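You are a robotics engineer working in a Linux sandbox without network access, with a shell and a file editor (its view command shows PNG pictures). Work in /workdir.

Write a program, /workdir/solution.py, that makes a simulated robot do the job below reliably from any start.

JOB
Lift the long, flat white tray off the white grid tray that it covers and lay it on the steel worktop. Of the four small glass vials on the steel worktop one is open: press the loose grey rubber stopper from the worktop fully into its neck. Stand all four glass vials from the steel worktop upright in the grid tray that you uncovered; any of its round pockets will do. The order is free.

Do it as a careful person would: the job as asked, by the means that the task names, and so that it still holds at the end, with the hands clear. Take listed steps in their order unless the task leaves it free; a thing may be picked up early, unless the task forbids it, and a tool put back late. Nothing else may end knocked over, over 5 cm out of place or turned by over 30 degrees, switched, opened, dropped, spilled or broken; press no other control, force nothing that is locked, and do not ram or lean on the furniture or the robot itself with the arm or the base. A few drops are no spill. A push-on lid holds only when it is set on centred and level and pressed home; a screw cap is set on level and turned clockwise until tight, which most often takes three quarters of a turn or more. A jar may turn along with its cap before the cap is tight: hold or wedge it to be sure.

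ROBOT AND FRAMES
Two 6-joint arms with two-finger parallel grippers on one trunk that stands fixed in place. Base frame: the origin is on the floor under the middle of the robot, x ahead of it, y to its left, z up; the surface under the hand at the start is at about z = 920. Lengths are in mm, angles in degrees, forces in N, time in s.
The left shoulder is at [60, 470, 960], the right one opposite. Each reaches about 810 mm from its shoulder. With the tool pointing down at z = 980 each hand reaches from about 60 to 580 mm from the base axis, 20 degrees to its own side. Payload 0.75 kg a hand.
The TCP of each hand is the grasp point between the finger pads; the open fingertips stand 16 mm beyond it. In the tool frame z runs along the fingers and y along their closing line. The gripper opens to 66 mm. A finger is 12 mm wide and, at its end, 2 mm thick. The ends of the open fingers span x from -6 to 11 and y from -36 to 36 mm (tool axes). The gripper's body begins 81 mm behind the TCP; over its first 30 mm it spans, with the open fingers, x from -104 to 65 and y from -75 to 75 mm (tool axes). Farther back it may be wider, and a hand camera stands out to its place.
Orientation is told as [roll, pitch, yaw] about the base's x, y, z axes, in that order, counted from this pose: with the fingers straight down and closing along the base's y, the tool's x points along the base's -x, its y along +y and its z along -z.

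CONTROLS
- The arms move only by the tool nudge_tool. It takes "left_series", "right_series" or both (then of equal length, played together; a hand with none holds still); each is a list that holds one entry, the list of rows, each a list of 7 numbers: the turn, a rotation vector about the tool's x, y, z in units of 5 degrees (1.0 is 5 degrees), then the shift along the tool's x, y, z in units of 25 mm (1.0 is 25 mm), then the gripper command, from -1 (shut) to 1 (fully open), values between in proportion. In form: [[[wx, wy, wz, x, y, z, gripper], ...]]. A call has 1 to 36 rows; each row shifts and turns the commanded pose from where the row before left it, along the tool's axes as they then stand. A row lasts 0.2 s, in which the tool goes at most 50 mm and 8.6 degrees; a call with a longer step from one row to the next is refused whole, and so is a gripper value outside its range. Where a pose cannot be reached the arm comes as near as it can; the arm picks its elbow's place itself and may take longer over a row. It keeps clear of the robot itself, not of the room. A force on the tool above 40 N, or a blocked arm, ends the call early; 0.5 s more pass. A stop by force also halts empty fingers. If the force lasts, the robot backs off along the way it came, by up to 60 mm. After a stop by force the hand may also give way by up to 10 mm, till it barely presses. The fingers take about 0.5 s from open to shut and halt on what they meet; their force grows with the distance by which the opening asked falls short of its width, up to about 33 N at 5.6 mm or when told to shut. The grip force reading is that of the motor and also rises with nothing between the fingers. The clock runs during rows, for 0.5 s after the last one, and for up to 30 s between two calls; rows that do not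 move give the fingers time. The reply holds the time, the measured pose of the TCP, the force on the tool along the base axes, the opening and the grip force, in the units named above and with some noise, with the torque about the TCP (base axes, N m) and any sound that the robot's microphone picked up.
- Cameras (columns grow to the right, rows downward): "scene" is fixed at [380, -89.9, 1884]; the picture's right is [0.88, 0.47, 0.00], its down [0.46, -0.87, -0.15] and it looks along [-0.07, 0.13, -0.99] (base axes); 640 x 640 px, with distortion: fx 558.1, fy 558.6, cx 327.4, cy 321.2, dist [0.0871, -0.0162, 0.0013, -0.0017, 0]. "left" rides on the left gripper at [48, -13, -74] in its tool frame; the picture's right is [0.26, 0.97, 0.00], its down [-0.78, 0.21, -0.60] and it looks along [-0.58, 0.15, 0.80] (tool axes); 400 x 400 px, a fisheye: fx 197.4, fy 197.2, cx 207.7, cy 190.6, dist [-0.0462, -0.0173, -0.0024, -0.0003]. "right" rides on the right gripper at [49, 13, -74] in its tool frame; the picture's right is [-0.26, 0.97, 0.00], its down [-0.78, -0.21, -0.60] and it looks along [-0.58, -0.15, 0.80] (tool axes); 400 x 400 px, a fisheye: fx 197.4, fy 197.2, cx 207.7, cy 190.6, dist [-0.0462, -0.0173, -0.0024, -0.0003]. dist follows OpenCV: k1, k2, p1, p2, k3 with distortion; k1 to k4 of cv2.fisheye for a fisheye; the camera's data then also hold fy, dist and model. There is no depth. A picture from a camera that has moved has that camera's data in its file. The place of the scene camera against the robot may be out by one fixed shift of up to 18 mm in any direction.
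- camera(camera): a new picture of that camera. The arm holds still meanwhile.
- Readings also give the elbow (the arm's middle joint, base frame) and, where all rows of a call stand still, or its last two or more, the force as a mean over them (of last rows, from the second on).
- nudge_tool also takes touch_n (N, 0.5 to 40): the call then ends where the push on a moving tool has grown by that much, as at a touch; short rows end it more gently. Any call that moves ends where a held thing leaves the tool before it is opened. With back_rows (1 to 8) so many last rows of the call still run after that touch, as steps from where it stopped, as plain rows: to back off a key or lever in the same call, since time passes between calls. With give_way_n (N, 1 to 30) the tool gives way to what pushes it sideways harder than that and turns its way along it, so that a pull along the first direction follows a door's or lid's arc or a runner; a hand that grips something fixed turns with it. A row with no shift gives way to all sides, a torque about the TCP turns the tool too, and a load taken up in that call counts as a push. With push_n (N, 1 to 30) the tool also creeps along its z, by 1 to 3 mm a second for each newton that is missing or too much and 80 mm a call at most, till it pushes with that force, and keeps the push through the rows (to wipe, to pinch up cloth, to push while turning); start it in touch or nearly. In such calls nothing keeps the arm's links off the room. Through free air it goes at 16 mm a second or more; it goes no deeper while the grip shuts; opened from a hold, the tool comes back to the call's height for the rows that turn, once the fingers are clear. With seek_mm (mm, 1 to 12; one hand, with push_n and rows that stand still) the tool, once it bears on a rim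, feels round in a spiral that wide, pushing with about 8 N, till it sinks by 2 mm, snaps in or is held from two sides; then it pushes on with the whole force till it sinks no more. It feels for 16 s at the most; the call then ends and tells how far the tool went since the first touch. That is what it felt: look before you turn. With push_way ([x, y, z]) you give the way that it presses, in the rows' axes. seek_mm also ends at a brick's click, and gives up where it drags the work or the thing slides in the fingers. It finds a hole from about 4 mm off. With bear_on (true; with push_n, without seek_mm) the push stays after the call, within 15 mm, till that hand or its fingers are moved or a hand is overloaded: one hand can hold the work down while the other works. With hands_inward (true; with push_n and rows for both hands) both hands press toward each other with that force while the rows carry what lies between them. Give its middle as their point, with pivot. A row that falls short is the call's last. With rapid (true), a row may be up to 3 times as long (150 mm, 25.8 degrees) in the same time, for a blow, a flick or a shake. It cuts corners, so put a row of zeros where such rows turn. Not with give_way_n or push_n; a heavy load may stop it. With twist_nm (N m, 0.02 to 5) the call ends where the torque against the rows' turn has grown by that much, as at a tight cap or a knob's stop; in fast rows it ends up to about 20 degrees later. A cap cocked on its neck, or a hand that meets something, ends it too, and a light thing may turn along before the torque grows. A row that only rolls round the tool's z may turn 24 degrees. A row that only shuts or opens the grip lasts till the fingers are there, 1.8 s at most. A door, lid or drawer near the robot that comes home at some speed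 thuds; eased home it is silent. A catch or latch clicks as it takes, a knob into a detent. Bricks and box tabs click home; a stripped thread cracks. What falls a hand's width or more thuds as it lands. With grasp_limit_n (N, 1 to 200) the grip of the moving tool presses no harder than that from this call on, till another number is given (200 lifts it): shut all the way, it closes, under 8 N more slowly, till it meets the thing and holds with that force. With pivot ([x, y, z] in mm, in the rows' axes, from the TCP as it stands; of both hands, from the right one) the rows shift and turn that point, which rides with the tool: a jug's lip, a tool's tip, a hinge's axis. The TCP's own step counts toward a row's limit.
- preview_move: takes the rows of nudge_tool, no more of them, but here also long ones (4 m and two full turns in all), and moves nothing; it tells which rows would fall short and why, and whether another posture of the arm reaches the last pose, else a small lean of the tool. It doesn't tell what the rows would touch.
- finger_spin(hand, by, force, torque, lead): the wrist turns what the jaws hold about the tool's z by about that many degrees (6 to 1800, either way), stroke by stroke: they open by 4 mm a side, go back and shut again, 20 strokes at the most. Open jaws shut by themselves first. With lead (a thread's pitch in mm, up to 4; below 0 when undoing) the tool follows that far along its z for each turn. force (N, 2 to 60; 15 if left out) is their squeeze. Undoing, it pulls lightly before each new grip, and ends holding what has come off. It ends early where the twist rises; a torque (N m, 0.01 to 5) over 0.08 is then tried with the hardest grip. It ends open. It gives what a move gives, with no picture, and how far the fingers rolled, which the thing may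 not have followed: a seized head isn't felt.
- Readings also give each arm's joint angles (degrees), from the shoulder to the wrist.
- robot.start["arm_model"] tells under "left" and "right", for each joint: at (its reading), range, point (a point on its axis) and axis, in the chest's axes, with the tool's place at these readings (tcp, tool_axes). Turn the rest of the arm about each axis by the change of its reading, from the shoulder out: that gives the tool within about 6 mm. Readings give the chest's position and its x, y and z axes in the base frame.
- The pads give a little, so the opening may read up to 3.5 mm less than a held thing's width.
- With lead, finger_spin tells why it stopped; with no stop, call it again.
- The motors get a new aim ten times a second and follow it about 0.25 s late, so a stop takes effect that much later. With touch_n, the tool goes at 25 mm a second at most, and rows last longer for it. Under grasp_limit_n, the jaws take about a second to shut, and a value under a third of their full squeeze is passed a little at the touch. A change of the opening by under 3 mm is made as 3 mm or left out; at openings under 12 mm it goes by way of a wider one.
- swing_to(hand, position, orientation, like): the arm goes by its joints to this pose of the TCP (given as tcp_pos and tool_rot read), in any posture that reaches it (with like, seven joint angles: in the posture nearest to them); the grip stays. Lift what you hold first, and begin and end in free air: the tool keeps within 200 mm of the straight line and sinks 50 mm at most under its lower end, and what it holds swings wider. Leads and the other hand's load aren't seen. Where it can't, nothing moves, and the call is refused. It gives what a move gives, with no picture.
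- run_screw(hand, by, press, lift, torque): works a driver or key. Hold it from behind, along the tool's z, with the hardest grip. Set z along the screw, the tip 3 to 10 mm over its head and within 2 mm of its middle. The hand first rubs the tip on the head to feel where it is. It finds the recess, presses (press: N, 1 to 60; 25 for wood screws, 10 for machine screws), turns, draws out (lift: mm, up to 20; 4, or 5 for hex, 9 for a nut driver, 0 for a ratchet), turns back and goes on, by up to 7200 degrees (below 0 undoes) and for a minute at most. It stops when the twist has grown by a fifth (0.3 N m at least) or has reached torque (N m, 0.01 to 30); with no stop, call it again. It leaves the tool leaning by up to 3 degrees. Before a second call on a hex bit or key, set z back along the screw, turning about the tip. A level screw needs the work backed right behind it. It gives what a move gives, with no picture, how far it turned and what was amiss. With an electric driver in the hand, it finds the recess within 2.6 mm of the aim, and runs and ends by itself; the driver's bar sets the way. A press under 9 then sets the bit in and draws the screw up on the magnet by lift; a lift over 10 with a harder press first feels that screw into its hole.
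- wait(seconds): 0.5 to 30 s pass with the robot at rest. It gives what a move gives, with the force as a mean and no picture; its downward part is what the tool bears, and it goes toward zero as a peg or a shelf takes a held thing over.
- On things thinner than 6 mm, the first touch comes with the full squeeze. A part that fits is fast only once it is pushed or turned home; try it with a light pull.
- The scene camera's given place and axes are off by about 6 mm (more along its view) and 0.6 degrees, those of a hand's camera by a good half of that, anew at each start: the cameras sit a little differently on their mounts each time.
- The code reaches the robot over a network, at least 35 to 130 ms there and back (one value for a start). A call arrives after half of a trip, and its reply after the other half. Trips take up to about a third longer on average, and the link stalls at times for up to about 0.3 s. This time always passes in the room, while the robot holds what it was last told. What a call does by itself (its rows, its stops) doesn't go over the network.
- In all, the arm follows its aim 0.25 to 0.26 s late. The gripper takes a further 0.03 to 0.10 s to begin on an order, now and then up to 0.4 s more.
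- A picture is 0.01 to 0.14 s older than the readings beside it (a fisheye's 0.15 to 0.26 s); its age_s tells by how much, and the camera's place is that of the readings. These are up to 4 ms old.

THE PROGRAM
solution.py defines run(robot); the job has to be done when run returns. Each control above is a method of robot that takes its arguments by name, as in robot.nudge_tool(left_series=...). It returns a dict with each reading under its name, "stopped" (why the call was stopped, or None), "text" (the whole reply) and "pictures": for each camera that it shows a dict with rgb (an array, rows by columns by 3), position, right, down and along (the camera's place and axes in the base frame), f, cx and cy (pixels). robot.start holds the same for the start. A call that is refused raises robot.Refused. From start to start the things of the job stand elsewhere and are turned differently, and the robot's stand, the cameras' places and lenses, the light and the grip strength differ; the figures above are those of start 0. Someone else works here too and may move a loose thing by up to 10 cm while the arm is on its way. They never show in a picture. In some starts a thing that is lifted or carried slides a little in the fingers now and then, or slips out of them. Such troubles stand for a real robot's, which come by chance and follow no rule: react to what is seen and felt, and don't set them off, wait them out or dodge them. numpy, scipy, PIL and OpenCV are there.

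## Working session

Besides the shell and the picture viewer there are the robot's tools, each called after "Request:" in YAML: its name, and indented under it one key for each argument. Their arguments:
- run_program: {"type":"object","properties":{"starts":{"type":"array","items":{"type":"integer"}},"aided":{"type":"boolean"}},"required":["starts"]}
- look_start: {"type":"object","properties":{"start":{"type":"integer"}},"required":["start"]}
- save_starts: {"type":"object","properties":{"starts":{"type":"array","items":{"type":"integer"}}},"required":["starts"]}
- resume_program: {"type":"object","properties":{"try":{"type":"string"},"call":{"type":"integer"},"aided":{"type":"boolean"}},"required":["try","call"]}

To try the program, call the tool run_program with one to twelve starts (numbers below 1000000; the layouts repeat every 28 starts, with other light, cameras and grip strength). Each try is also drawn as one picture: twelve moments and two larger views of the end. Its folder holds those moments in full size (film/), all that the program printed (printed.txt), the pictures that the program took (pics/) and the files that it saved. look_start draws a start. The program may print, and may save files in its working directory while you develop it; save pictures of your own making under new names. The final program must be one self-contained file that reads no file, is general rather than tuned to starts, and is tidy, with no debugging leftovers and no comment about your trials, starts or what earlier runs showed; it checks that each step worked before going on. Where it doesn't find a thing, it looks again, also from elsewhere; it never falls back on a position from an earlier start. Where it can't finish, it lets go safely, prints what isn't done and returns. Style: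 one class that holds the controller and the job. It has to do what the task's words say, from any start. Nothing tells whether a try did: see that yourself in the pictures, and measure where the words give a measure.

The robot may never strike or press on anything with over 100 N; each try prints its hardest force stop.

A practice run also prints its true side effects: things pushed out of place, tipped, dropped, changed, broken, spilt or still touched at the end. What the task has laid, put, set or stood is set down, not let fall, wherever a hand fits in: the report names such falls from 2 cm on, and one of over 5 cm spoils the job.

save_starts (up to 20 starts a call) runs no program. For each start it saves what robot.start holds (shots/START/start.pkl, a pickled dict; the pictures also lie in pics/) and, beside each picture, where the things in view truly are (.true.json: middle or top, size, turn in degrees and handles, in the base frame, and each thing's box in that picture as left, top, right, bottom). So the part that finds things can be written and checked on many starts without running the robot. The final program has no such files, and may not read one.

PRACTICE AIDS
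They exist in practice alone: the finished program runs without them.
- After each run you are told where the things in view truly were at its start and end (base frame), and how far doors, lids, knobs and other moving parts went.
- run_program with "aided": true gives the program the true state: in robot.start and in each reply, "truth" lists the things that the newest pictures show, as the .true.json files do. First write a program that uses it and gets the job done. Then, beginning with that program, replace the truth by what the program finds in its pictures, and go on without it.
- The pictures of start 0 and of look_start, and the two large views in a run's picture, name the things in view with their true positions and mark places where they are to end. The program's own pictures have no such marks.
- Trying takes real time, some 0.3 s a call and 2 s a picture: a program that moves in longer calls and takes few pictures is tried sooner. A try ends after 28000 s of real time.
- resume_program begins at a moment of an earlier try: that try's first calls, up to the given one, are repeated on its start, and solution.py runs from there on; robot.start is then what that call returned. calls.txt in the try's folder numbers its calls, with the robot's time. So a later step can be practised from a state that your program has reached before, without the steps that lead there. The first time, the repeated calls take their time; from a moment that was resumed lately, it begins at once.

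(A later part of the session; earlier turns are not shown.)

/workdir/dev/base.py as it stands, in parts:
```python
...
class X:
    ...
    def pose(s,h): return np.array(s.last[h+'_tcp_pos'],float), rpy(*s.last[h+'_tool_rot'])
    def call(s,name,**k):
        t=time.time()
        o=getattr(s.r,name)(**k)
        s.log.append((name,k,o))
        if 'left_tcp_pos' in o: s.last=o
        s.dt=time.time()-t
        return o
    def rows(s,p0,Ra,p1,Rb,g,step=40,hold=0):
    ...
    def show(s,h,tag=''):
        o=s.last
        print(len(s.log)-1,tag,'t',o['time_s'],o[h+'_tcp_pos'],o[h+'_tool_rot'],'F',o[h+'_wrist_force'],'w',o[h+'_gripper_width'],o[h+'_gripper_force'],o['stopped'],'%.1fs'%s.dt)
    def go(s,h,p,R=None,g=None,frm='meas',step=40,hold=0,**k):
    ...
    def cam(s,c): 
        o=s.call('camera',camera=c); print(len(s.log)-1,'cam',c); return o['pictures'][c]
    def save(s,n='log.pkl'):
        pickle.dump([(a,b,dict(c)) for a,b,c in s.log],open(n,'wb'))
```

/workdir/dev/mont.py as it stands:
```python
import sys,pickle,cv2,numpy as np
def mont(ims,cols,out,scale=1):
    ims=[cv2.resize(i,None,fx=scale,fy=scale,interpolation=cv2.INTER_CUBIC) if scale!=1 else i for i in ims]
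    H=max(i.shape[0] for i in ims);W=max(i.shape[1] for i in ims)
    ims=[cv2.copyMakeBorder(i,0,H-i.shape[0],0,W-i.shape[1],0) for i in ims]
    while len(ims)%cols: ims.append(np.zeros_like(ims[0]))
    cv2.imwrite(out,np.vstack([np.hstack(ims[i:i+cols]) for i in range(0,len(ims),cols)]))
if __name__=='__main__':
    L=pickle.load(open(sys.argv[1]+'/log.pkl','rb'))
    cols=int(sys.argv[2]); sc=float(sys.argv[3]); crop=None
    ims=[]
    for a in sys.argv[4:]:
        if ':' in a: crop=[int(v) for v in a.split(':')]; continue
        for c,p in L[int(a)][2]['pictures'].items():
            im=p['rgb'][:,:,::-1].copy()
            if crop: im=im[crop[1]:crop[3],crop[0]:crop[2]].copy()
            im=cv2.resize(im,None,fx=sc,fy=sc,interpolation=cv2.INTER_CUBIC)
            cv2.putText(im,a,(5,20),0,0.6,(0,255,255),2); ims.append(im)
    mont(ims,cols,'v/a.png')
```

View /workdir/v/a.png

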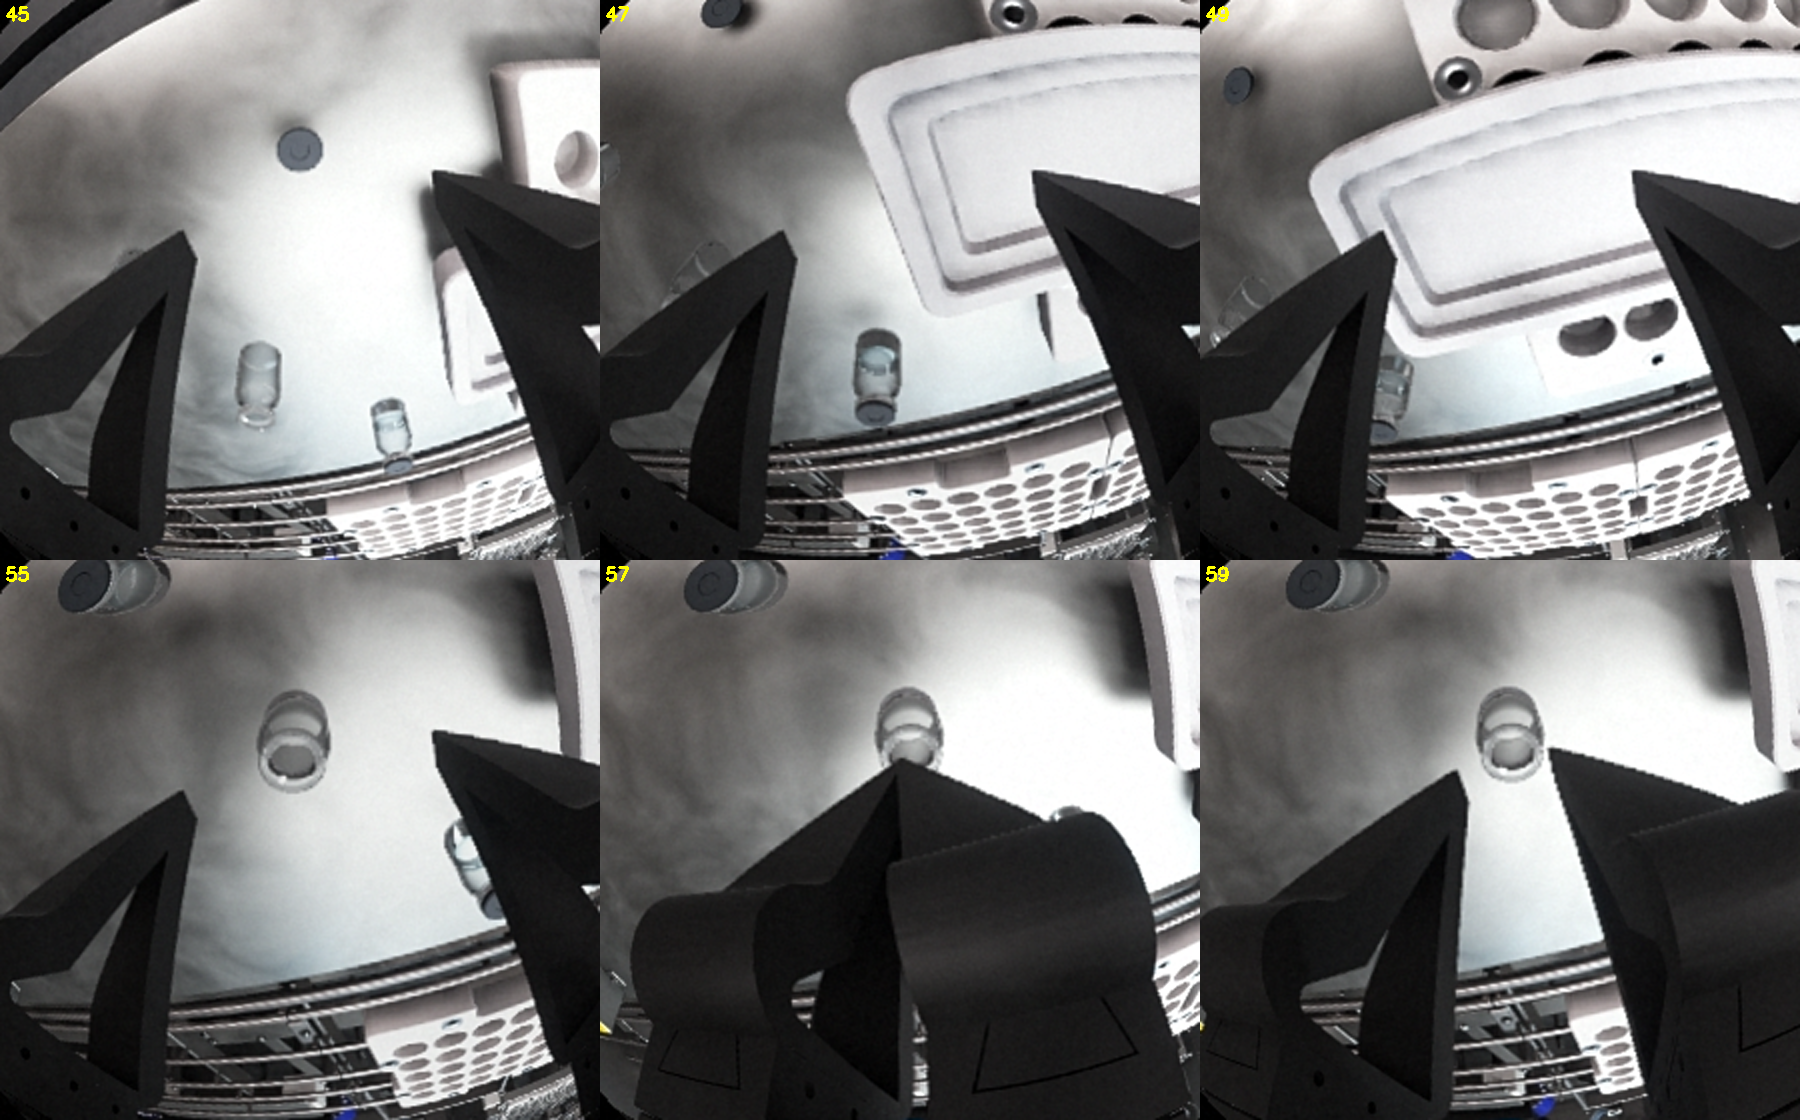

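View /workdir/runs/003_start3/film.png

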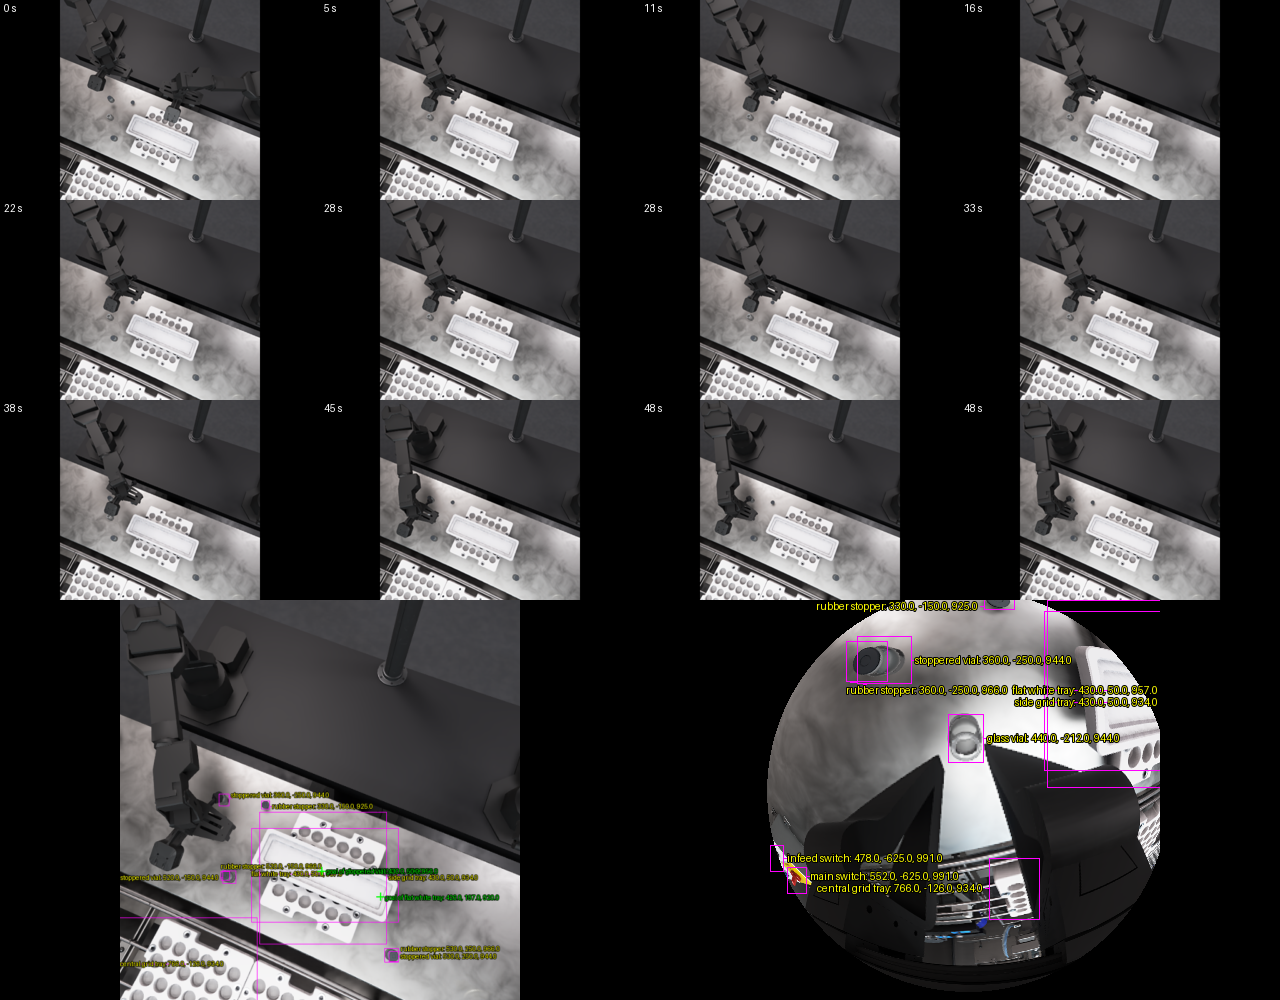

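```bash
cd /workdir; cat > dev/geo.py <<'E'
import pickle,json,cv2,numpy as np
from scipy.spatial.transform import Rotation as Rot
from scipy.optimize import least_squares
from scipy.ndimage import map_coordinates
R0=np.diag([-1.,1,-1])
def rpy(r,p,y): return Rot.from_euler('xyz',[r,p,y],degrees=True).as_matrix()@R0
def rv(v): return Rot.from_rotvec(v).as_matrix()
def ortho(M):
    u,_,vt=np.linalg.svd(M); return u@vt
class Cam:
    def __init__(s,p):
        s.rgb=p['rgb']; s.p=np.array(p['position'],float); s.R=ortho(np.array([p['right'],p['down'],p['along']],float).T)
        s.fx,s.fy,s.cx,s.cy=p['f'],p.get('fy',p['f']),p['cx'],p['cy']; s.k=np.array(p['dist'],float); s.fish=p['model']=='fisheye'
    def pix(s,Q):
        x,y,z=Q[...,0],Q[...,1],Q[...,2]; k=s.k
        if s.fish:
            r=np.hypot(x,y)+1e-12; t=np.arctan2(r,z); t2=t*t
            m=t*(1+t2*(k[0]+t2*(k[1]+t2*(k[2]+t2*k[3]))))/r; u,v=x*m,y*m
        else:
            x=x/z;y=y/z;r2=x*x+y*y; m=1+r2*(k[0]+r2*(k[1]+r2*k[4]))
            u=x*m+2*k[2]*x*y+k[3]*(r2+2*x*x); v=y*m+k[2]*(r2+2*y*y)+2*k[3]*x*y
        return np.stack([s.fx*u+s.cx,s.fy*v+s.cy],-1)
    def proj(s,P): return s.pix((np.asarray(P,float)-s.p)@s.R)
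    def rayc(s,uv):
        uv=np.asarray(uv,float); a=(uv[...,0]-s.cx)/s.fx; b=(uv[...,1]-s.cy)/s.fy; k=s.k
        if s.fish:
            d=np.hypot(a,b)+1e-12; t=d.copy()
            for _ in range(20): t2=t*t; t=d/(1+t2*(k[0]+t2*(k[1]+t2*(k[2]+t2*k[3]))))
            return np.stack([a/d*np.sin(t),b/d*np.sin(t),np.cos(t)],-1)
        x,y=a.copy(),b.copy()
        for _ in range(20):
            r2=x*x+y*y; m=1+r2*(k[0]+r2*(k[1]+r2*k[4]))
            x,y=(a-2*k[2]*x*y-k[3]*(r2+2*x*x))/m,(b-k[2]*(r2+2*y*y)-2*k[3]*x*y)/m
        d=np.stack([x,y,np.ones_like(x)],-1); return d/np.linalg.norm(d,axis=-1,keepdims=True)
    def ray(s,uv): return s.rayc(uv)@s.R.T
    def hit(s,uv,z):
        d=s.ray(uv); return s.p+d*((z-s.p[2])/d[...,2])[...,None]
    def top(s,x0,x1,y0,y1,z,res=1.):
        X,Y=np.meshgrid(np.arange(x0,x1,res),np.arange(y0,y1,res),indexing='ij')
        uv=s.proj(np.stack([X,Y,np.full_like(X,z)],-1).astype(float)).astype(np.float32)
        return cv2.remap(s.rgb,uv[...,0],uv[...,1],cv2.INTER_CUBIC)
def truth(i):
    T={}
    for c in ['scene','left','right']:
        for t in json.load(open(f'/workdir/shots/{i}/pics/000_{c}.true.json'))['things']:
            if 'centre' in t: T.setdefault((t['name'],tuple(t['centre'])),t)
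    return list(T.values())
def start(i): return pickle.load(open(f'/workdir/shots/{i}/start.pkl','rb'))
E
cat > /tmp/t.py <<'E'
import sys; sys.path.insert(0,'dev')
from geo import *
from mont import mont
ims=[]
for i in [14,15]:
    c=Cam(start(i)['pictures']['scene']); g=[t for t in truth(i) if t['name']=='side grid tray'][0]['centre']
    im=c.top(g[0]-150,g[0]+470,g[1]-300,g[1]+200,948,1/1.6)[:,:,::-1].copy()
    ims.append(im)
mont(ims,2,'v/a.png')
E
python3 /tmp/t.py
```

```text
(no output)
```

View /workdir/v/a.png

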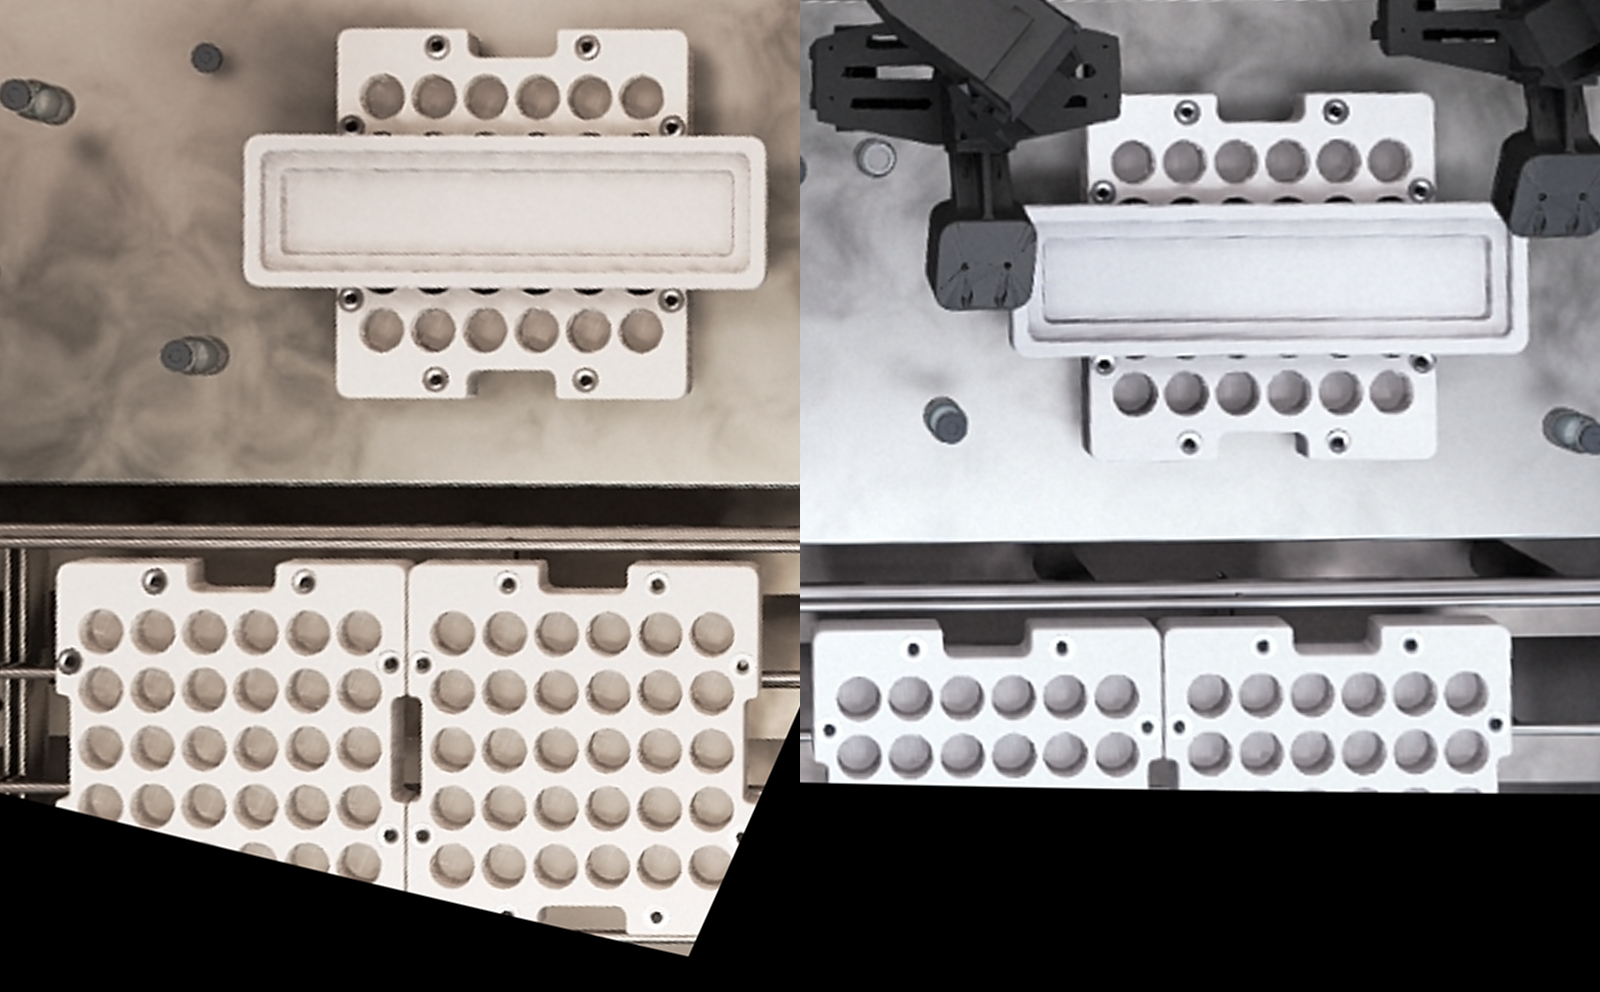

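```bash
cd /workdir; cat >> dev/base.py <<'E'
def lean(psi,th): return Rot.from_euler('yz',[-th,psi],degrees=True).as_matrix()@R0
def settle(x,h,p,R,tol=0.6,n=8,g=None,quiet=True):
    p=np.array(p,float)
    for i in range(n):
        p0,Ra=x.pose(h)
        if np.linalg.norm(p0-p)<tol: break
        x.call('nudge_tool',**{h+'_series':[x.rows(p0,Ra,p,R,x.g[h],40,1)]})
        if not quiet: x.show(h,'settle')
    x.cmd[h]=(p,R)
    x.show(h,f'settled{i} {np.round(p,1)}')
E
cat dev/base.py > solution.py; cat >> solution.py <<'E'
def run(robot):
    x=X(robot)
    try:
        x.go('right',[300,-150,1100],lean(90,55))
        x.go('left',[300,60,1110],lean(0,0),g=-1)
        x.go('right',[300,-30,1100],lean(90,55)); x.cam('right')
        x.go('left',[300,60,1110],lean(-90,0),g=-0.3); x.cam('right')
        x.go('left',[300,60,1110],lean(-45,0),g=-0.3); x.cam('right')
        x.go('right',[330,-300,1100],lean(45,20))
        h='left'; R=lean(-90,15)
        x.go(h,[389,50,1030],R,g=0.3); settle(x,h,[389,50,1030],R); x.cam(h)
        settle(x,h,[389,50,990],R); x.cam(h)
        x.go('right',[300,-80,1010],lean(50,45)); x.cam('right')
        x.go(h,[389,50,960],R,touch_n=6,step=5); x.cam(h); x.cam('right')
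    finally:
        x.save()
E
```

```text
(no output)
```

Request:
run_program:
  starts: [3]
  aided: true

```text
start 3: the program ran to its end; ended at 37 s after 33 calls; force stops 0; side effects: none; picture: runs/004_start3/film.png
truly, at the start (base frame, mm): flat white tray middle [430.0, 50.0, 957.0], turned -90.0 degrees; steel worktop top [426.0, 197.0, 920.0], turned -90.0 degrees; glass vial middle [440.0, -212.0, 944.0], turned 170.0 degrees; side grid tray middle [430.0, 50.0, 934.0], turned -90.0 degrees; stoppered vial middle [530.0, 250.0, 944.0], turned -90.0 degrees; stoppered vial middle [520.0, -150.0, 944.0], turned -90.0 degrees; stoppered vial middle [360.0, -250.0, 944.0], turned -90.0 degrees; rubber stopper middle [360.0, -250.0, 966.0], turned -90.0 degrees; rubber stopper middle [330.0, -150.0, 925.0], turned -90.0 degrees; rubber stopper middle [520.0, -150.0, 966.0], turned -90.0 degrees; rubber stopper middle [530.0, 250.0, 966.0], turned -90.0 degrees
truly, at the end (base frame, mm): flat white tray middle [430.0, 50.0, 957.0], turned -90.0 degrees; steel worktop top [426.0, 197.0, 920.0], turned -90.0 degrees; glass vial middle [440.0, -212.0, 944.0], turned 170.0 degrees; side grid tray middle [430.0, 50.0, 934.0], turned -90.0 degrees; stoppered vial middle [530.0, 250.0, 944.0], turned -90.0 degrees; stoppered vial middle [520.0, -150.0, 944.0], turned -90.0 degrees; stoppered vial middle [360.0, -250.0, 944.0], turned -90.0 degrees; rubber stopper middle [330.0, -150.0, 925.0], turned -90.0 degrees; rubber stopper middle [360.0, -250.0, 966.0], turned -90.0 degrees; rubber stopper middle [520.0, -150.0, 966.0], turned -90.0 degrees; rubber stopper middle [530.0, 250.0, 966.0], turned -90.0 degrees; left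 grid tray middle [766.0, 96.0, 934.0], turned -90.0 degrees; central grid tray middle [766.0, -126.0, 934.0], turned -90.0 degrees
truly, parts that move: lane stop peg slides from 0 (shut) to 25 (open) mm: 0 at the start, 0 to 0 on the way, 0 at the end; infeed switch turns from 0 (shut) to 60 (open) degrees: 0 at the start, 0 to 0 on the way, 0 at the end; main switch turns from 0 (shut) to 60 (open) degrees: 60 at the start, 60 to 60 on the way, 60 at the end
1 go right [ 300. -150. 1100.] t 3.6 [298.9, -150.0, 1106.6] [-1.6, -55.4, 91.0] F [-1.2, 1.3, 4.8] w 66.0 0.3 None 1.1s
2 go left [ 300.   60. 1110.] t 4.4 [297.6, 61.9, 1115.6] [-0.4, -0.3, -0.2] F [4.5, -9.0, 11.2] w 0.0 24.0 None 0.3s
3 go right [ 300.  -30. 1100.] t 5.8 [296.2, -34.2, 1095.1] [1.2, -54.4, 89.2] F [-8.5, -11.0, -5.0] w 66.0 0.1 None 0.5s
4 cam right
5 go left [ 300.   60. 1110.] t 9.1 [301.3, 58.8, 1109.6] [0.1, -0.1, -89.4] F [5.6, -9.3, 10.1] w 23.1 0.1 None 1.1s
6 cam right
7 go left [ 300.   60. 1110.] t 11.2 [300.8, 59.6, 1106.3] [0.2, 0.5, -45.8] F [5.7, -12.0, 8.9] w 23.1 0.0 None 0.6s
8 cam right
9 go right [ 330. -300. 1100.] t 13.7 [333.2, -295.6, 1089.8] [1.2, -19.0, 45.2] F [2.3, 2.3, -7.8] w 66.0 0.1 None 0.7s
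10 go left [ 389.   50. 1030.] t 15.7 [388.1, 50.4, 1039.8] [0.4, -15.7, -89.6] F [3.7, -3.7, 8.3] w 42.9 0.1 None 0.6s
18 settled7 [ 389.   50. 1030.] t 23.7 [389.5, 51.0, 1028.9] [0.1, -14.5, -90.1] F [-7.2, 6.9, -7.8] w 42.9 0.1 None 0.5s
19 cam left
27 settled7 [389.  50. 990.] t 31.8 [389.3, 50.1, 990.9] [0.1, -15.1, -89.8] F [12.0, -14.2, 5.4] w 42.9 0.0 None 0.3s
28 cam left
29 go right [ 300.  -80. 1010.] t 33.8 [302.0, -81.1, 1016.9] [-0.8, -45.9, 50.3] F [0.6, -0.6, 5.2] w 66.0 0.1 None 0.6s
30 cam right
31 go left [389.  50. 960.] t 36.4 [389.2, 49.4, 972.4] [0.5, -15.7, -90.3] F [-3.2, 4.4, -2.0] w 43.2 0.4 stopped in row 7 (left hand): the force on the tool changed by as much as was asked; the commanded pose now lies on the row's line, as far along as the tool got 1.0s
32 cam left
33 cam right
```

```bash
cd /workdir; python3 dev/mont.py runs/004_start3 3 2 50:30:350:310 4 6 8 28 32 33
```

```text
(no output)
```

View /workdir/v/a.png

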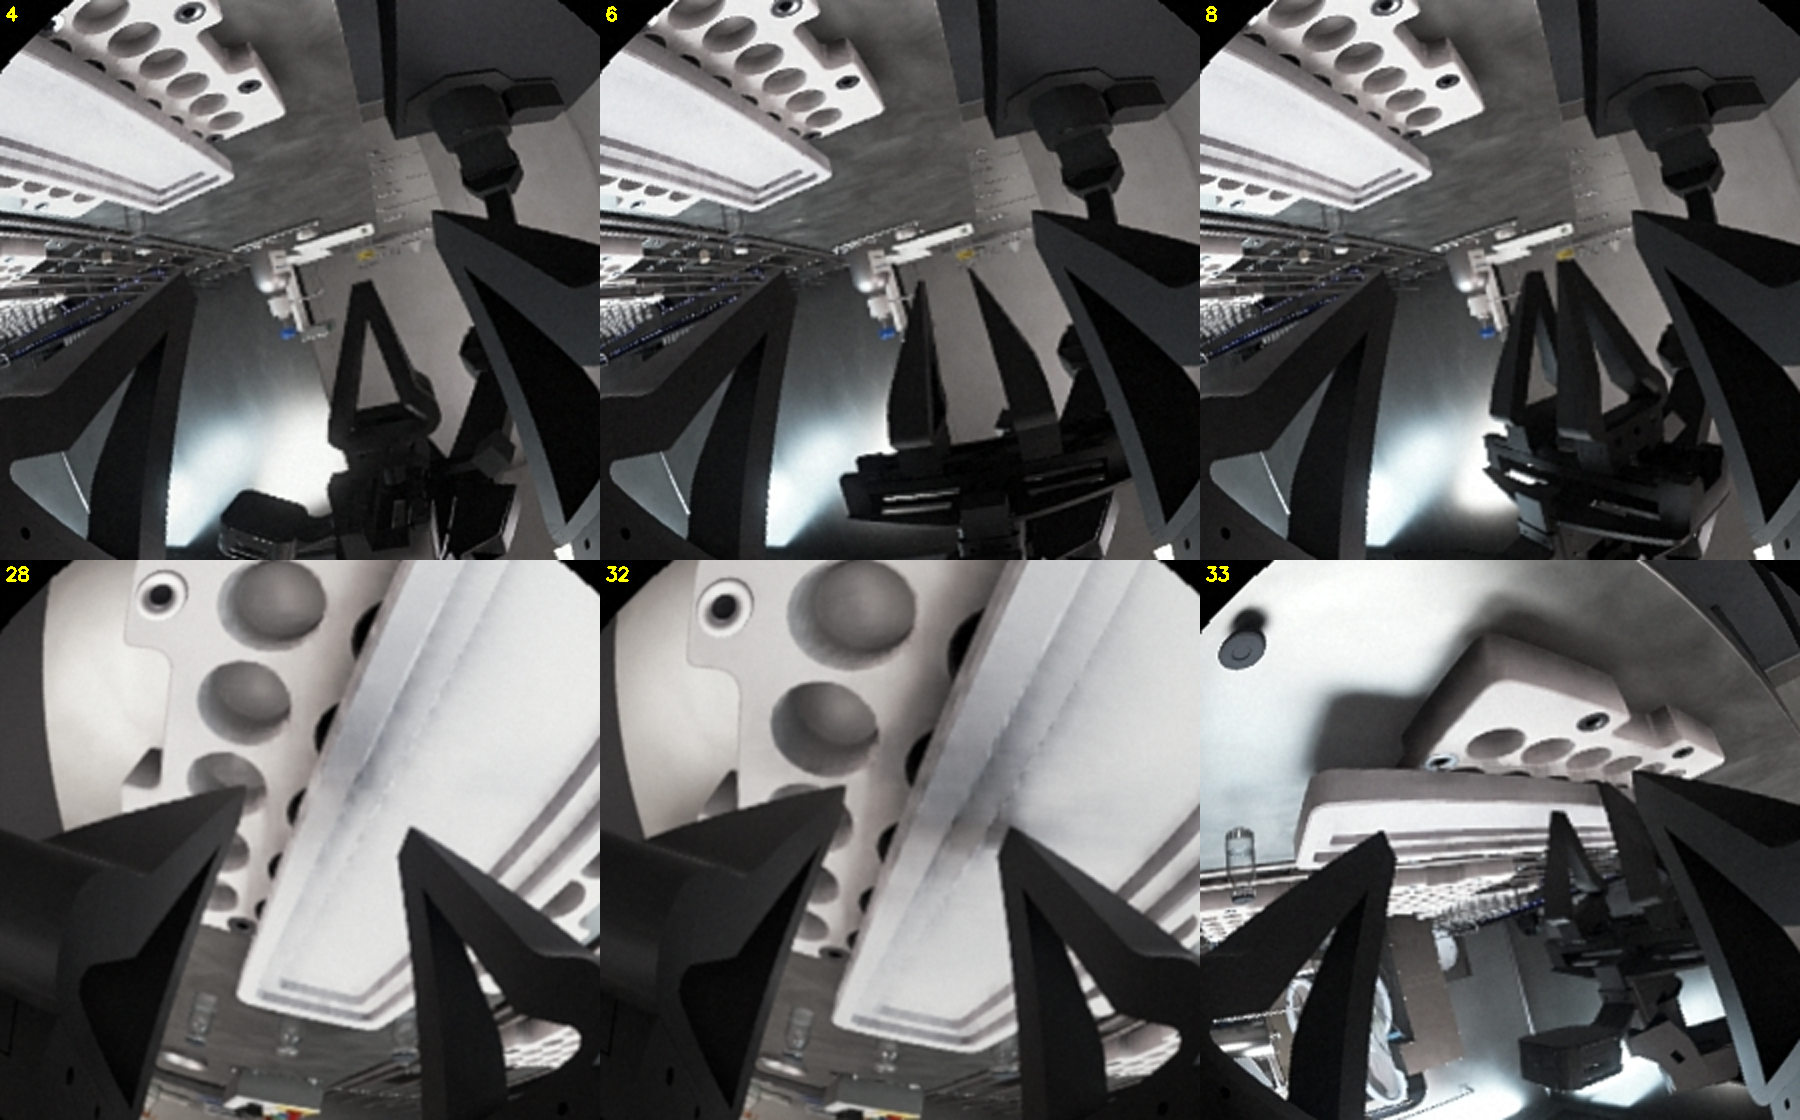

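```bash
cd /workdir; cat >> dev/geo.py <<'E'
class Arm:
    IDX=[0,1,3,4,5,6]
    def __init__(s,st,h):
        m=st['arm_model'][h]; I=s.IDX
        s.q0=np.radians(np.array(m['at'])[I]); s.pt=np.array(m['point'])[I]; s.ax=np.array(m['axis'])[I]; s.ax/=np.linalg.norm(s.ax,axis=1)[:,None]
        s.tcp=np.array(m['tcp']); s.Rt=ortho(np.array(m['tool_axes']).T); s.o=np.array([0,0,960.])
    def fk(s,q,full=False):
        R=np.eye(3); t=np.zeros(3); P=[];A=[]
        for j in range(6):
            P.append(R@s.pt[j]+t+s.o); A.append(R@s.ax[j])
            Q=rv(s.ax[j]*(q[j]-s.q0[j])); t=t+R@(s.pt[j]-Q@s.pt[j]); R=R@Q
        p=R@s.tcp+t+s.o
        if full: return p,R@s.Rt,np.array(P),np.array(A)
        return p,R@s.Rt
    def jac(s,q):
        p,R,P,A=s.fk(q,True); return np.vstack([np.cross(A,p-P).T,A.T])
    def ik(s,p,R,q):
        q=q.copy()
        for i in range(30):
            p0,Ra=s.fk(q); e=np.r_[p-p0,Rot.from_matrix(R@Ra.T).as_rotvec()]
            if np.abs(e[:3]).max()<1e-3: break
            d=np.linalg.solve(s.jac(q),e); q+=d*min(1,0.3/np.abs(d).max())
        return q
def rq(o,h): return np.radians(np.array(o[h+'_joint angles'])[Arm.IDX])
def rpose(o,h): return np.array(o[h+'_tcp_pos'],float),rpy(*o[h+'_tool_rot'])
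E
cat > /tmp/t.py <<'E'
import sys; sys.path.insert(0,'dev')
from geo import *
np.set_printoptions(precision=2,suppress=True,linewidth=200,sign=' ')
for run,h,n0,n1 in [('003_start3','right',2,46),('004_start3','left',2,28)]:
    L=pickle.load(open(f'runs/{run}/log.pkl','rb'))
    A=Arm(L[0][2],h); p,R=rpose(L[0][2],h)
    for i,(n,k,o) in enumerate(L[:n1]):
        if n=='nudge_tool' and h+'_series' in k:
            for r in k[h+'_series'][0]:
                p=p+R@np.array(r[3:6])*25; R=R@rv(np.radians(np.array(r[:3])*5))
        else: continue
        q=rq(o,h); pm,Rm=rpose(o,h); qm=A.ik(pm,Rm,q); qc=A.ik(p,R,q)
        F=np.r_[o[h+'_wrist_force'],np.array(o[h+'_wrist_torque'])*1000]
        print(i,'c-m',p-pm,'dq',np.degrees(qc-qm),'tau',A.jac(q).T@F/1000,'fkerr',np.abs(A.fk(q)[0]-pm).max().round(1))
E
python3 /tmp/t.py
```

```text
2 c-m [ 1.    3.28 -3.69] dq [ 0.19  0.52 -0.02 -0.01 -0.64  0.39] tau [-0.24  1.35  5.21 -0.15  3.52 -0.04] fkerr 0.3
3 c-m [ 0.6   2.58 -3.09] dq [ 0.2   0.42  0.01 -0.08 -0.49  0.4 ] tau [-0.48  1.17  5.05 -0.22  3.54 -0.02] fkerr 0.4
4 c-m [ 0.5   2.38 -3.19] dq [ 0.19  0.37  0.09 -0.08 -0.53  0.39] tau [-0.37  1.06  4.49 -0.15  3.17 -0.01] fkerr 0.5
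5 c-m [ 0.4   2.18 -3.29] dq [ 0.19  0.33  0.17 -0.08 -0.56  0.38] tau [-0.39  1.05  4.22 -0.18  2.93 -0.02] fkerr 0.5
6 c-m [ 1.2   1.78 -2.39] dq [ 0.07  0.38 -0.07 -0.08 -0.37  0.26] tau [-0.35  0.96  4.77 -0.21  3.4  -0.07] fkerr 0.1
7 c-m [ 1.1   2.58 -2.5 ] dq [ 0.15  0.49 -0.21 -0.08 -0.35  0.34] tau [-0.05  1.26  4.78 -0.04  3.27 -0.07] fkerr 0.1
8 c-m [ 0.8   2.58 -1.7 ] dq [ 0.15  0.4  -0.24 -0.01 -0.3   0.35] tau [-0.25  1.16  5.19 -0.13  3.64 -0.07] fkerr 0.6
9 c-m [ 1.1   2.58 -1.9 ] dq [ 0.15  0.5  -0.33 -0.08 -0.23  0.34] tau [-0.34  1.05  4.97 -0.15  3.39 -0.01] fkerr 0.5
10 c-m [ 1.    2.58 -2.6 ] dq [ 0.15  0.58 -0.32 -0.06 -0.19  0.35] tau [-0.45  1.46  5.33 -0.25  3.2  -0.06] fkerr 0.5
11 c-m [ 2.    2.58 -2.6 ] dq [ 0.04  0.81 -0.65 -0.05  0.05  0.14] tau [-0.51  1.47  4.85 -0.25  2.88 -0.04] fkerr 0.3
12 c-m [ 1.6   1.48 -2.2 ] dq [-0.01  0.49 -0.26 -0.06 -0.15  0.09] tau [-0.74  0.52  3.16 -0.34  2.22  0.  ] fkerr 0.3
13 c-m [ 1.6   0.38 -2.2 ] dq [-0.1   0.31 -0.02 -0.06 -0.22 -0.01] tau [ 0.08 -0.22  0.66  0.03  0.75  0.01] fkerr 0.3
14 c-m [ 1.   -0.12 -2.  ] dq [-0.08  0.15  0.16 -0.06 -0.24  0.01] tau [ 0.42 -1.28 -1.52  0.24 -0.26  0.04] fkerr 0.1
15 c-m [ 0.8  -0.62 -1.3 ] dq [-0.14 -0.    0.25 -0.   -0.25 -0.04] tau [ 0.48 -1.88 -3.15  0.21 -1.16  0.02] fkerr 0.3
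16 c-m [ 1.   -1.12 -0.19] dq [-0.2  -0.15  0.24 -0.01 -0.24 -0.1 ] tau [ 0.18 -1.57 -3.45  0.07 -1.59  0.03] fkerr 0.3
17 c-m [ 0.6  -1.72  0.01] dq [-0.17 -0.34  0.47 -0.09 -0.34 -0.07] tau [ 0.11 -1.43 -3.19  0.08 -1.44  0.07] fkerr 0.3
18 c-m [-0.4  -1.52  0.81] dq [-0.05 -0.44  0.45 -0.09 -0.22  0.05] tau [ 0.23 -1.55 -3.39  0.06 -1.52 -0.01] fkerr 0.2
19 c-m [-1.3  -1.52  1.01] dq [ 0.01 -0.61  0.66 -0.02 -0.33  0.11] tau [-0.1  -1.3  -3.28 -0.03 -1.58  0.02] fkerr 0.3
20 c-m [-1.2  -0.62  2.91] dq [ 0.1  -0.65  0.34 -0.05 -0.26  0.19] tau [ 0.02 -1.43 -4.29 -0.05 -2.29 -0.06] fkerr 0.5
21 c-m [-1.2  -0.82  4.41] dq [ 0.05 -0.83  0.31  0.   -0.26  0.26] tau [-0.35 -1.17 -4.36 -0.16 -2.46 -0.01] fkerr 0.5
22 c-m [-1.5  -1.22  5.61] dq [ 0.09 -0.97  0.28 -0.08 -0.15  0.19] tau [-0.4   0.02 -2.58 -0.2  -1.95 -0.02] fkerr 0.4
23 c-m [-2.4  -1.22  5.61] dq [ 0.18 -1.09  0.44 -0.08 -0.2   0.29] tau [-0.18 -0.38 -2.77 -0.12 -1.84 -0.08] fkerr 0.4
24 c-m [-1.3  -1.22  5.61] dq [ 0.07 -0.95  0.24 -0.08 -0.14  0.27] tau [-0.12 -0.46 -2.55 -0.12 -1.61 -0.04] fkerr 0.6
25 c-m [-0.3  -1.22  5.61] dq [-0.04 -0.82  0.06 -0.08 -0.09  0.16] tau [-0.21  0.74  0.18 -0.11 -0.31  0.01] fkerr 0.6
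26 c-m [ 0.6  -1.12  5.41] dq [-0.13 -0.68 -0.09 -0.08 -0.08 -0.02] tau [ 0.17  1.65  1.79  0.09  0.39  0.05] fkerr 0.2
27 c-m [ 0.9  -0.42  5.31] dq [-0.13 -0.49 -0.34  0.    0.04 -0.03] tau [ 0.27  0.07 -1.02  0.18 -0.68  0.07] fkerr 0.4
28 c-m [ 1.3  -0.12  4.91] dq [-0.12 -0.33 -0.48 -0.06  0.1  -0.02] tau [ 0.27  1.92  3.79  0.12  1.6   0.06] fkerr 0.3
29 c-m [ 1.8   0.08  4.61] dq [-0.15 -0.24 -0.55 -0.06  0.09 -0.05] tau [ 0.39  2.15  3.9   0.21  1.68  0.07] fkerr 0.1
30 c-m [ 1.2   0.08  4.31] dq [-0.1  -0.21 -0.53 -0.05  0.18  0.  ] tau [ 0.29  1.57  3.83  0.14  1.84  0.07] fkerr 0.5
31 c-m [ 1.3   0.28  3.91] dq [-0.09 -0.17 -0.52 -0.05  0.12  0.01] tau [ 0.11  2.19  4.13  0.02  1.73 -0.01] fkerr 0.3
32 c-m [ 1.2   0.28  4.41] dq [-0.08 -0.17 -0.6  -0.05  0.21  0.02] tau [ 0.21  2.23  4.06  0.13  1.67  0.03] fkerr 0.2
33 c-m [ 0.8   0.18  3.91] dq [-0.01 -0.19 -0.49 -0.11  0.19  0.08] tau [-0.06  1.83  4.02 -0.04  1.87  0.01] fkerr 0.1
34 c-m [ 1.   -0.01  3.81] dq [-0.09 -0.14 -0.53 -0.04  0.25  0.01] tau [ 0.29  1.53  3.85  0.11  1.92 -0.01] fkerr 0.3
35 c-m [ 0.8   0.09  4.01] dq [-0.06 -0.15 -0.56 -0.04  0.28  0.04] tau [-0.24  2.03  4.38 -0.15  2.02  0.04] fkerr 0.2
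36 c-m [ 0.7  -0.01  2.81] dq [-0.06 -0.19 -0.27 -0.04  0.04  0.04] tau [ 0.03  1.17  2.39  0.01  1.22  0.01] fkerr 0.3
37 c-m [ 0.6  -0.02  1.71] dq [-0.05 -0.21 -0.03 -0.04 -0.18  0.05] tau [ 0.32  0.25  0.7   0.17  0.62  0.01] fkerr 0.3
38 c-m [ 0.6  -0.12  0.71] dq [-0.06 -0.24  0.2  -0.04 -0.38  0.04] tau [ 0.12  0.47  0.94  0.02  0.69 -0.02] fkerr 0.3
39 c-m [ 0.1  -0.92 -0.39] dq [-0.09 -0.24  0.41 -0.01 -0.31  0.01] tau [-0.05 -0.72 -1.17 -0.04 -0.24 -0.  ] fkerr 0.2
40 c-m [-0.1  -1.22 -1.19] dq [-0.06 -0.26  0.59 -0.08 -0.4   0.04] tau [ 0.19 -1.52 -2.91  0.1  -1.16  0.01] fkerr 0.4
41 c-m [-0.1  -1.22 -1.59] dq [-0.06 -0.26  0.67 -0.08 -0.47  0.04] tau [ 0.11 -1.58 -3.11  0.04 -1.3   0.02] fkerr 0.2
44 c-m [-1.81 -0.23 -7.28] dq [ 0.21  0.3   0.97 -0.1  -0.7   0.33] tau [ 0.43 -1.83 -1.81  0.24 -0.19  0.04] fkerr 0.4
2 c-m [ 2.31 -1.79 -5.37] dq [-0.1   0.87 -0.37 -0.09  0.04  0.07] tau [ 0.32 -3.35 -3.51  0.25 -1.64 -0.02] fkerr 0.4
5 c-m [ 0.6  -0.53 -4.6 ] dq [-0.01  0.45  0.17 -0.05  0.04 -0.43] tau [-0.13 -2.8  -3.27 -0.12 -1.79  0.07] fkerr 0.5
7 c-m [-0.19 -0.13 -0.88] dq [ 0.01  0.05  0.1   0.03 -0.01  0.43] tau [ 0.56 -2.32 -3.57  0.15 -2.65 -0.01] fkerr 0.6
10 c-m [  0.83  -0.22 -10.21] dq [-0.    0.69  0.69 -0.12 -0.52 -0.32] tau [-0.31 -3.6  -3.24  0.12 -0.96  0.02] fkerr 0.4
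11 c-m [ 0.36  1.   -7.92] dq [ 0.03  0.55  0.45 -0.35 -0.07  0.19] tau [ 0.47 -1.53 -0.17  0.23  0.45  0.05] fkerr 0.1
12 c-m [-0.02  1.96 -5.3 ] dq [ 0.07  0.29  0.37 -0.58  0.21  0.32] tau [-0.31 -2.07 -2.43  0.12 -1.32 -0.  ] fkerr 0.3
13 c-m [ 0.28 -0.29 -0.78] dq [ 0.06  0.13 -0.09 -0.16 -0.01  0.06] tau [ 0.51  1.34  3.1  -0.    2.   -0.04] fkerr 0.3
14 c-m [ 1.38 -1.8   3.51] dq [ 0.07  0.   -0.6  -0.15 -0.16 -0.2 ] tau [ 0.    1.33  2.14 -0.13  1.56 -0.03] fkerr 0.4
15 c-m [ 0.82 -0.37  4.33] dq [ 0.07 -0.23 -0.41 -0.3   0.01 -0.09] tau [ 0.1  -0.74 -1.79  0.07 -1.1   0.02] fkerr 0.4
16 c-m [ 0.51  0.64  5.22] dq [ 0.08 -0.46 -0.2  -0.46  0.03  0.04] tau [ 0.28  1.95  2.83 -0.06  1.46  0.02] fkerr 0.4
17 c-m [ 0.6   1.54  5.92] dq [ 0.07 -0.62 -0.1  -0.62  0.07  0.15] tau [-0.1   2.03  1.64 -0.14  0.27  0.01] fkerr 0.5
18 c-m [ 0.09  0.54  7.02] dq [ 0.04 -0.78  0.04 -0.23 -0.22  0.18] tau [ 0.74  3.06  3.87 -0.01  1.84 -0.05] fkerr 0.4
20 c-m [ 0.91 -0.95 13.22] dq [-0.02 -1.02 -0.64  0.04  0.13  0.15] tau [-1.22 -1.63 -6.84 -0.01 -4.96  0.04] fkerr 0.1
21 c-m [ 2.31 -1.02 17.95] dq [-0.03 -1.1  -1.4  -0.25  0.6   0.06] tau [ 0.59  4.82  3.45 -0.27  0.44 -0.  ] fkerr 0.4
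22 c-m [ 1.99 -1.61 18.19] dq [ 0.01 -1.04 -1.51 -0.16  0.59 -0.01] tau [ 0.15  3.65  1.5   0.01 -0.31  0.04] fkerr 0.2
23 c-m [ 0.98 -1.21 15.9 ] dq [ 0.02 -0.97 -1.23 -0.07  0.59 -0.08] tau [ 0.4   3.78  3.36 -0.06  1.01  0.03] fkerr 0.6
24 c-m [ 0.43 -0.95 11.37] dq [ 0.07 -0.89 -0.53 -0.1   0.04  0.13] tau [ 1.03  3.3   3.09  0.01  0.9  -0.03] fkerr 0.2
25 c-m [-0.49  0.27  8.26] dq [ 0.09 -0.78 -0.2  -0.2   0.2   0.38] tau [-0.7  -2.08 -5.81  0.09 -3.87 -0.01] fkerr 0.2
26 c-m [-0.97  0.24  7.24] dq [ 0.11 -0.71 -0.15 -0.15  0.25  0.18] tau [-0.81 -1.68 -5.46  0.24 -3.94  0.01] fkerr 0.3
27 c-m [-1.26  0.14  6.34] dq [ 0.12 -0.59 -0.19 -0.1   0.34 -0.02] tau [-0.29 -1.95 -5.3   0.39 -3.47  0.01] fkerr 0.8
```

```bash
cd /workdir; cat dev/base.py > solution.py; cat >> solution.py <<'E'
def tr(x):
    for t in x.last.get('truth',[]):
        if 'flat' in t['name']: print('   ',t)
def run(robot):
    x=X(robot)
    try:
        x.go('right',[300,-200,1100],lean(50,45))
        h='left'; R=lean(-90,15)
        x.go(h,[395,50,1020],R,g=0.8); x.go(h,[395,50,990],R,step=8,hold=2)
        x.go('right',[300,-80,1010],lean(50,45),step=20)
        p=x.pose(h)[0]
        x.go(h,[395,50,955],R,touch_n=8,step=3); x.cam(h); x.cam('right')
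        p=x.pose(h)[0]
        x.go(h,p,R,g=-1,hold=4); x.cam(h)
        x.go(h,p+[0,0,25],R,step=3,hold=2); x.cam(h); x.cam('right'); x.cam('scene'); x.last=x.log[-1][2]|x.last|{'truth':x.log[-1][2]['truth']}; tr(x)
        x.call('wait',seconds=1); x.show(h)
        p=x.pose(h)[0]
        x.go(h,[330,430,p[2]],lean(-90,15),step=20,hold=2); x.cam(h); x.cam('scene'); print(x.log[-1][2]['truth'][0])
        x.go(h,[330,430,925],R,touch_n=8,step=3); x.cam(h); print(x.log[-1][2]['truth'][0])
        p=x.pose(h)[0]
        x.go(h,p,R,g=0.6,hold=4)
        x.go(h,p+[0,0,100],R,step=20,hold=1); x.cam('scene'); print(x.log[-1][2]['truth'][0])
    finally:
        x.save()
E
```

```text
(no output)
```

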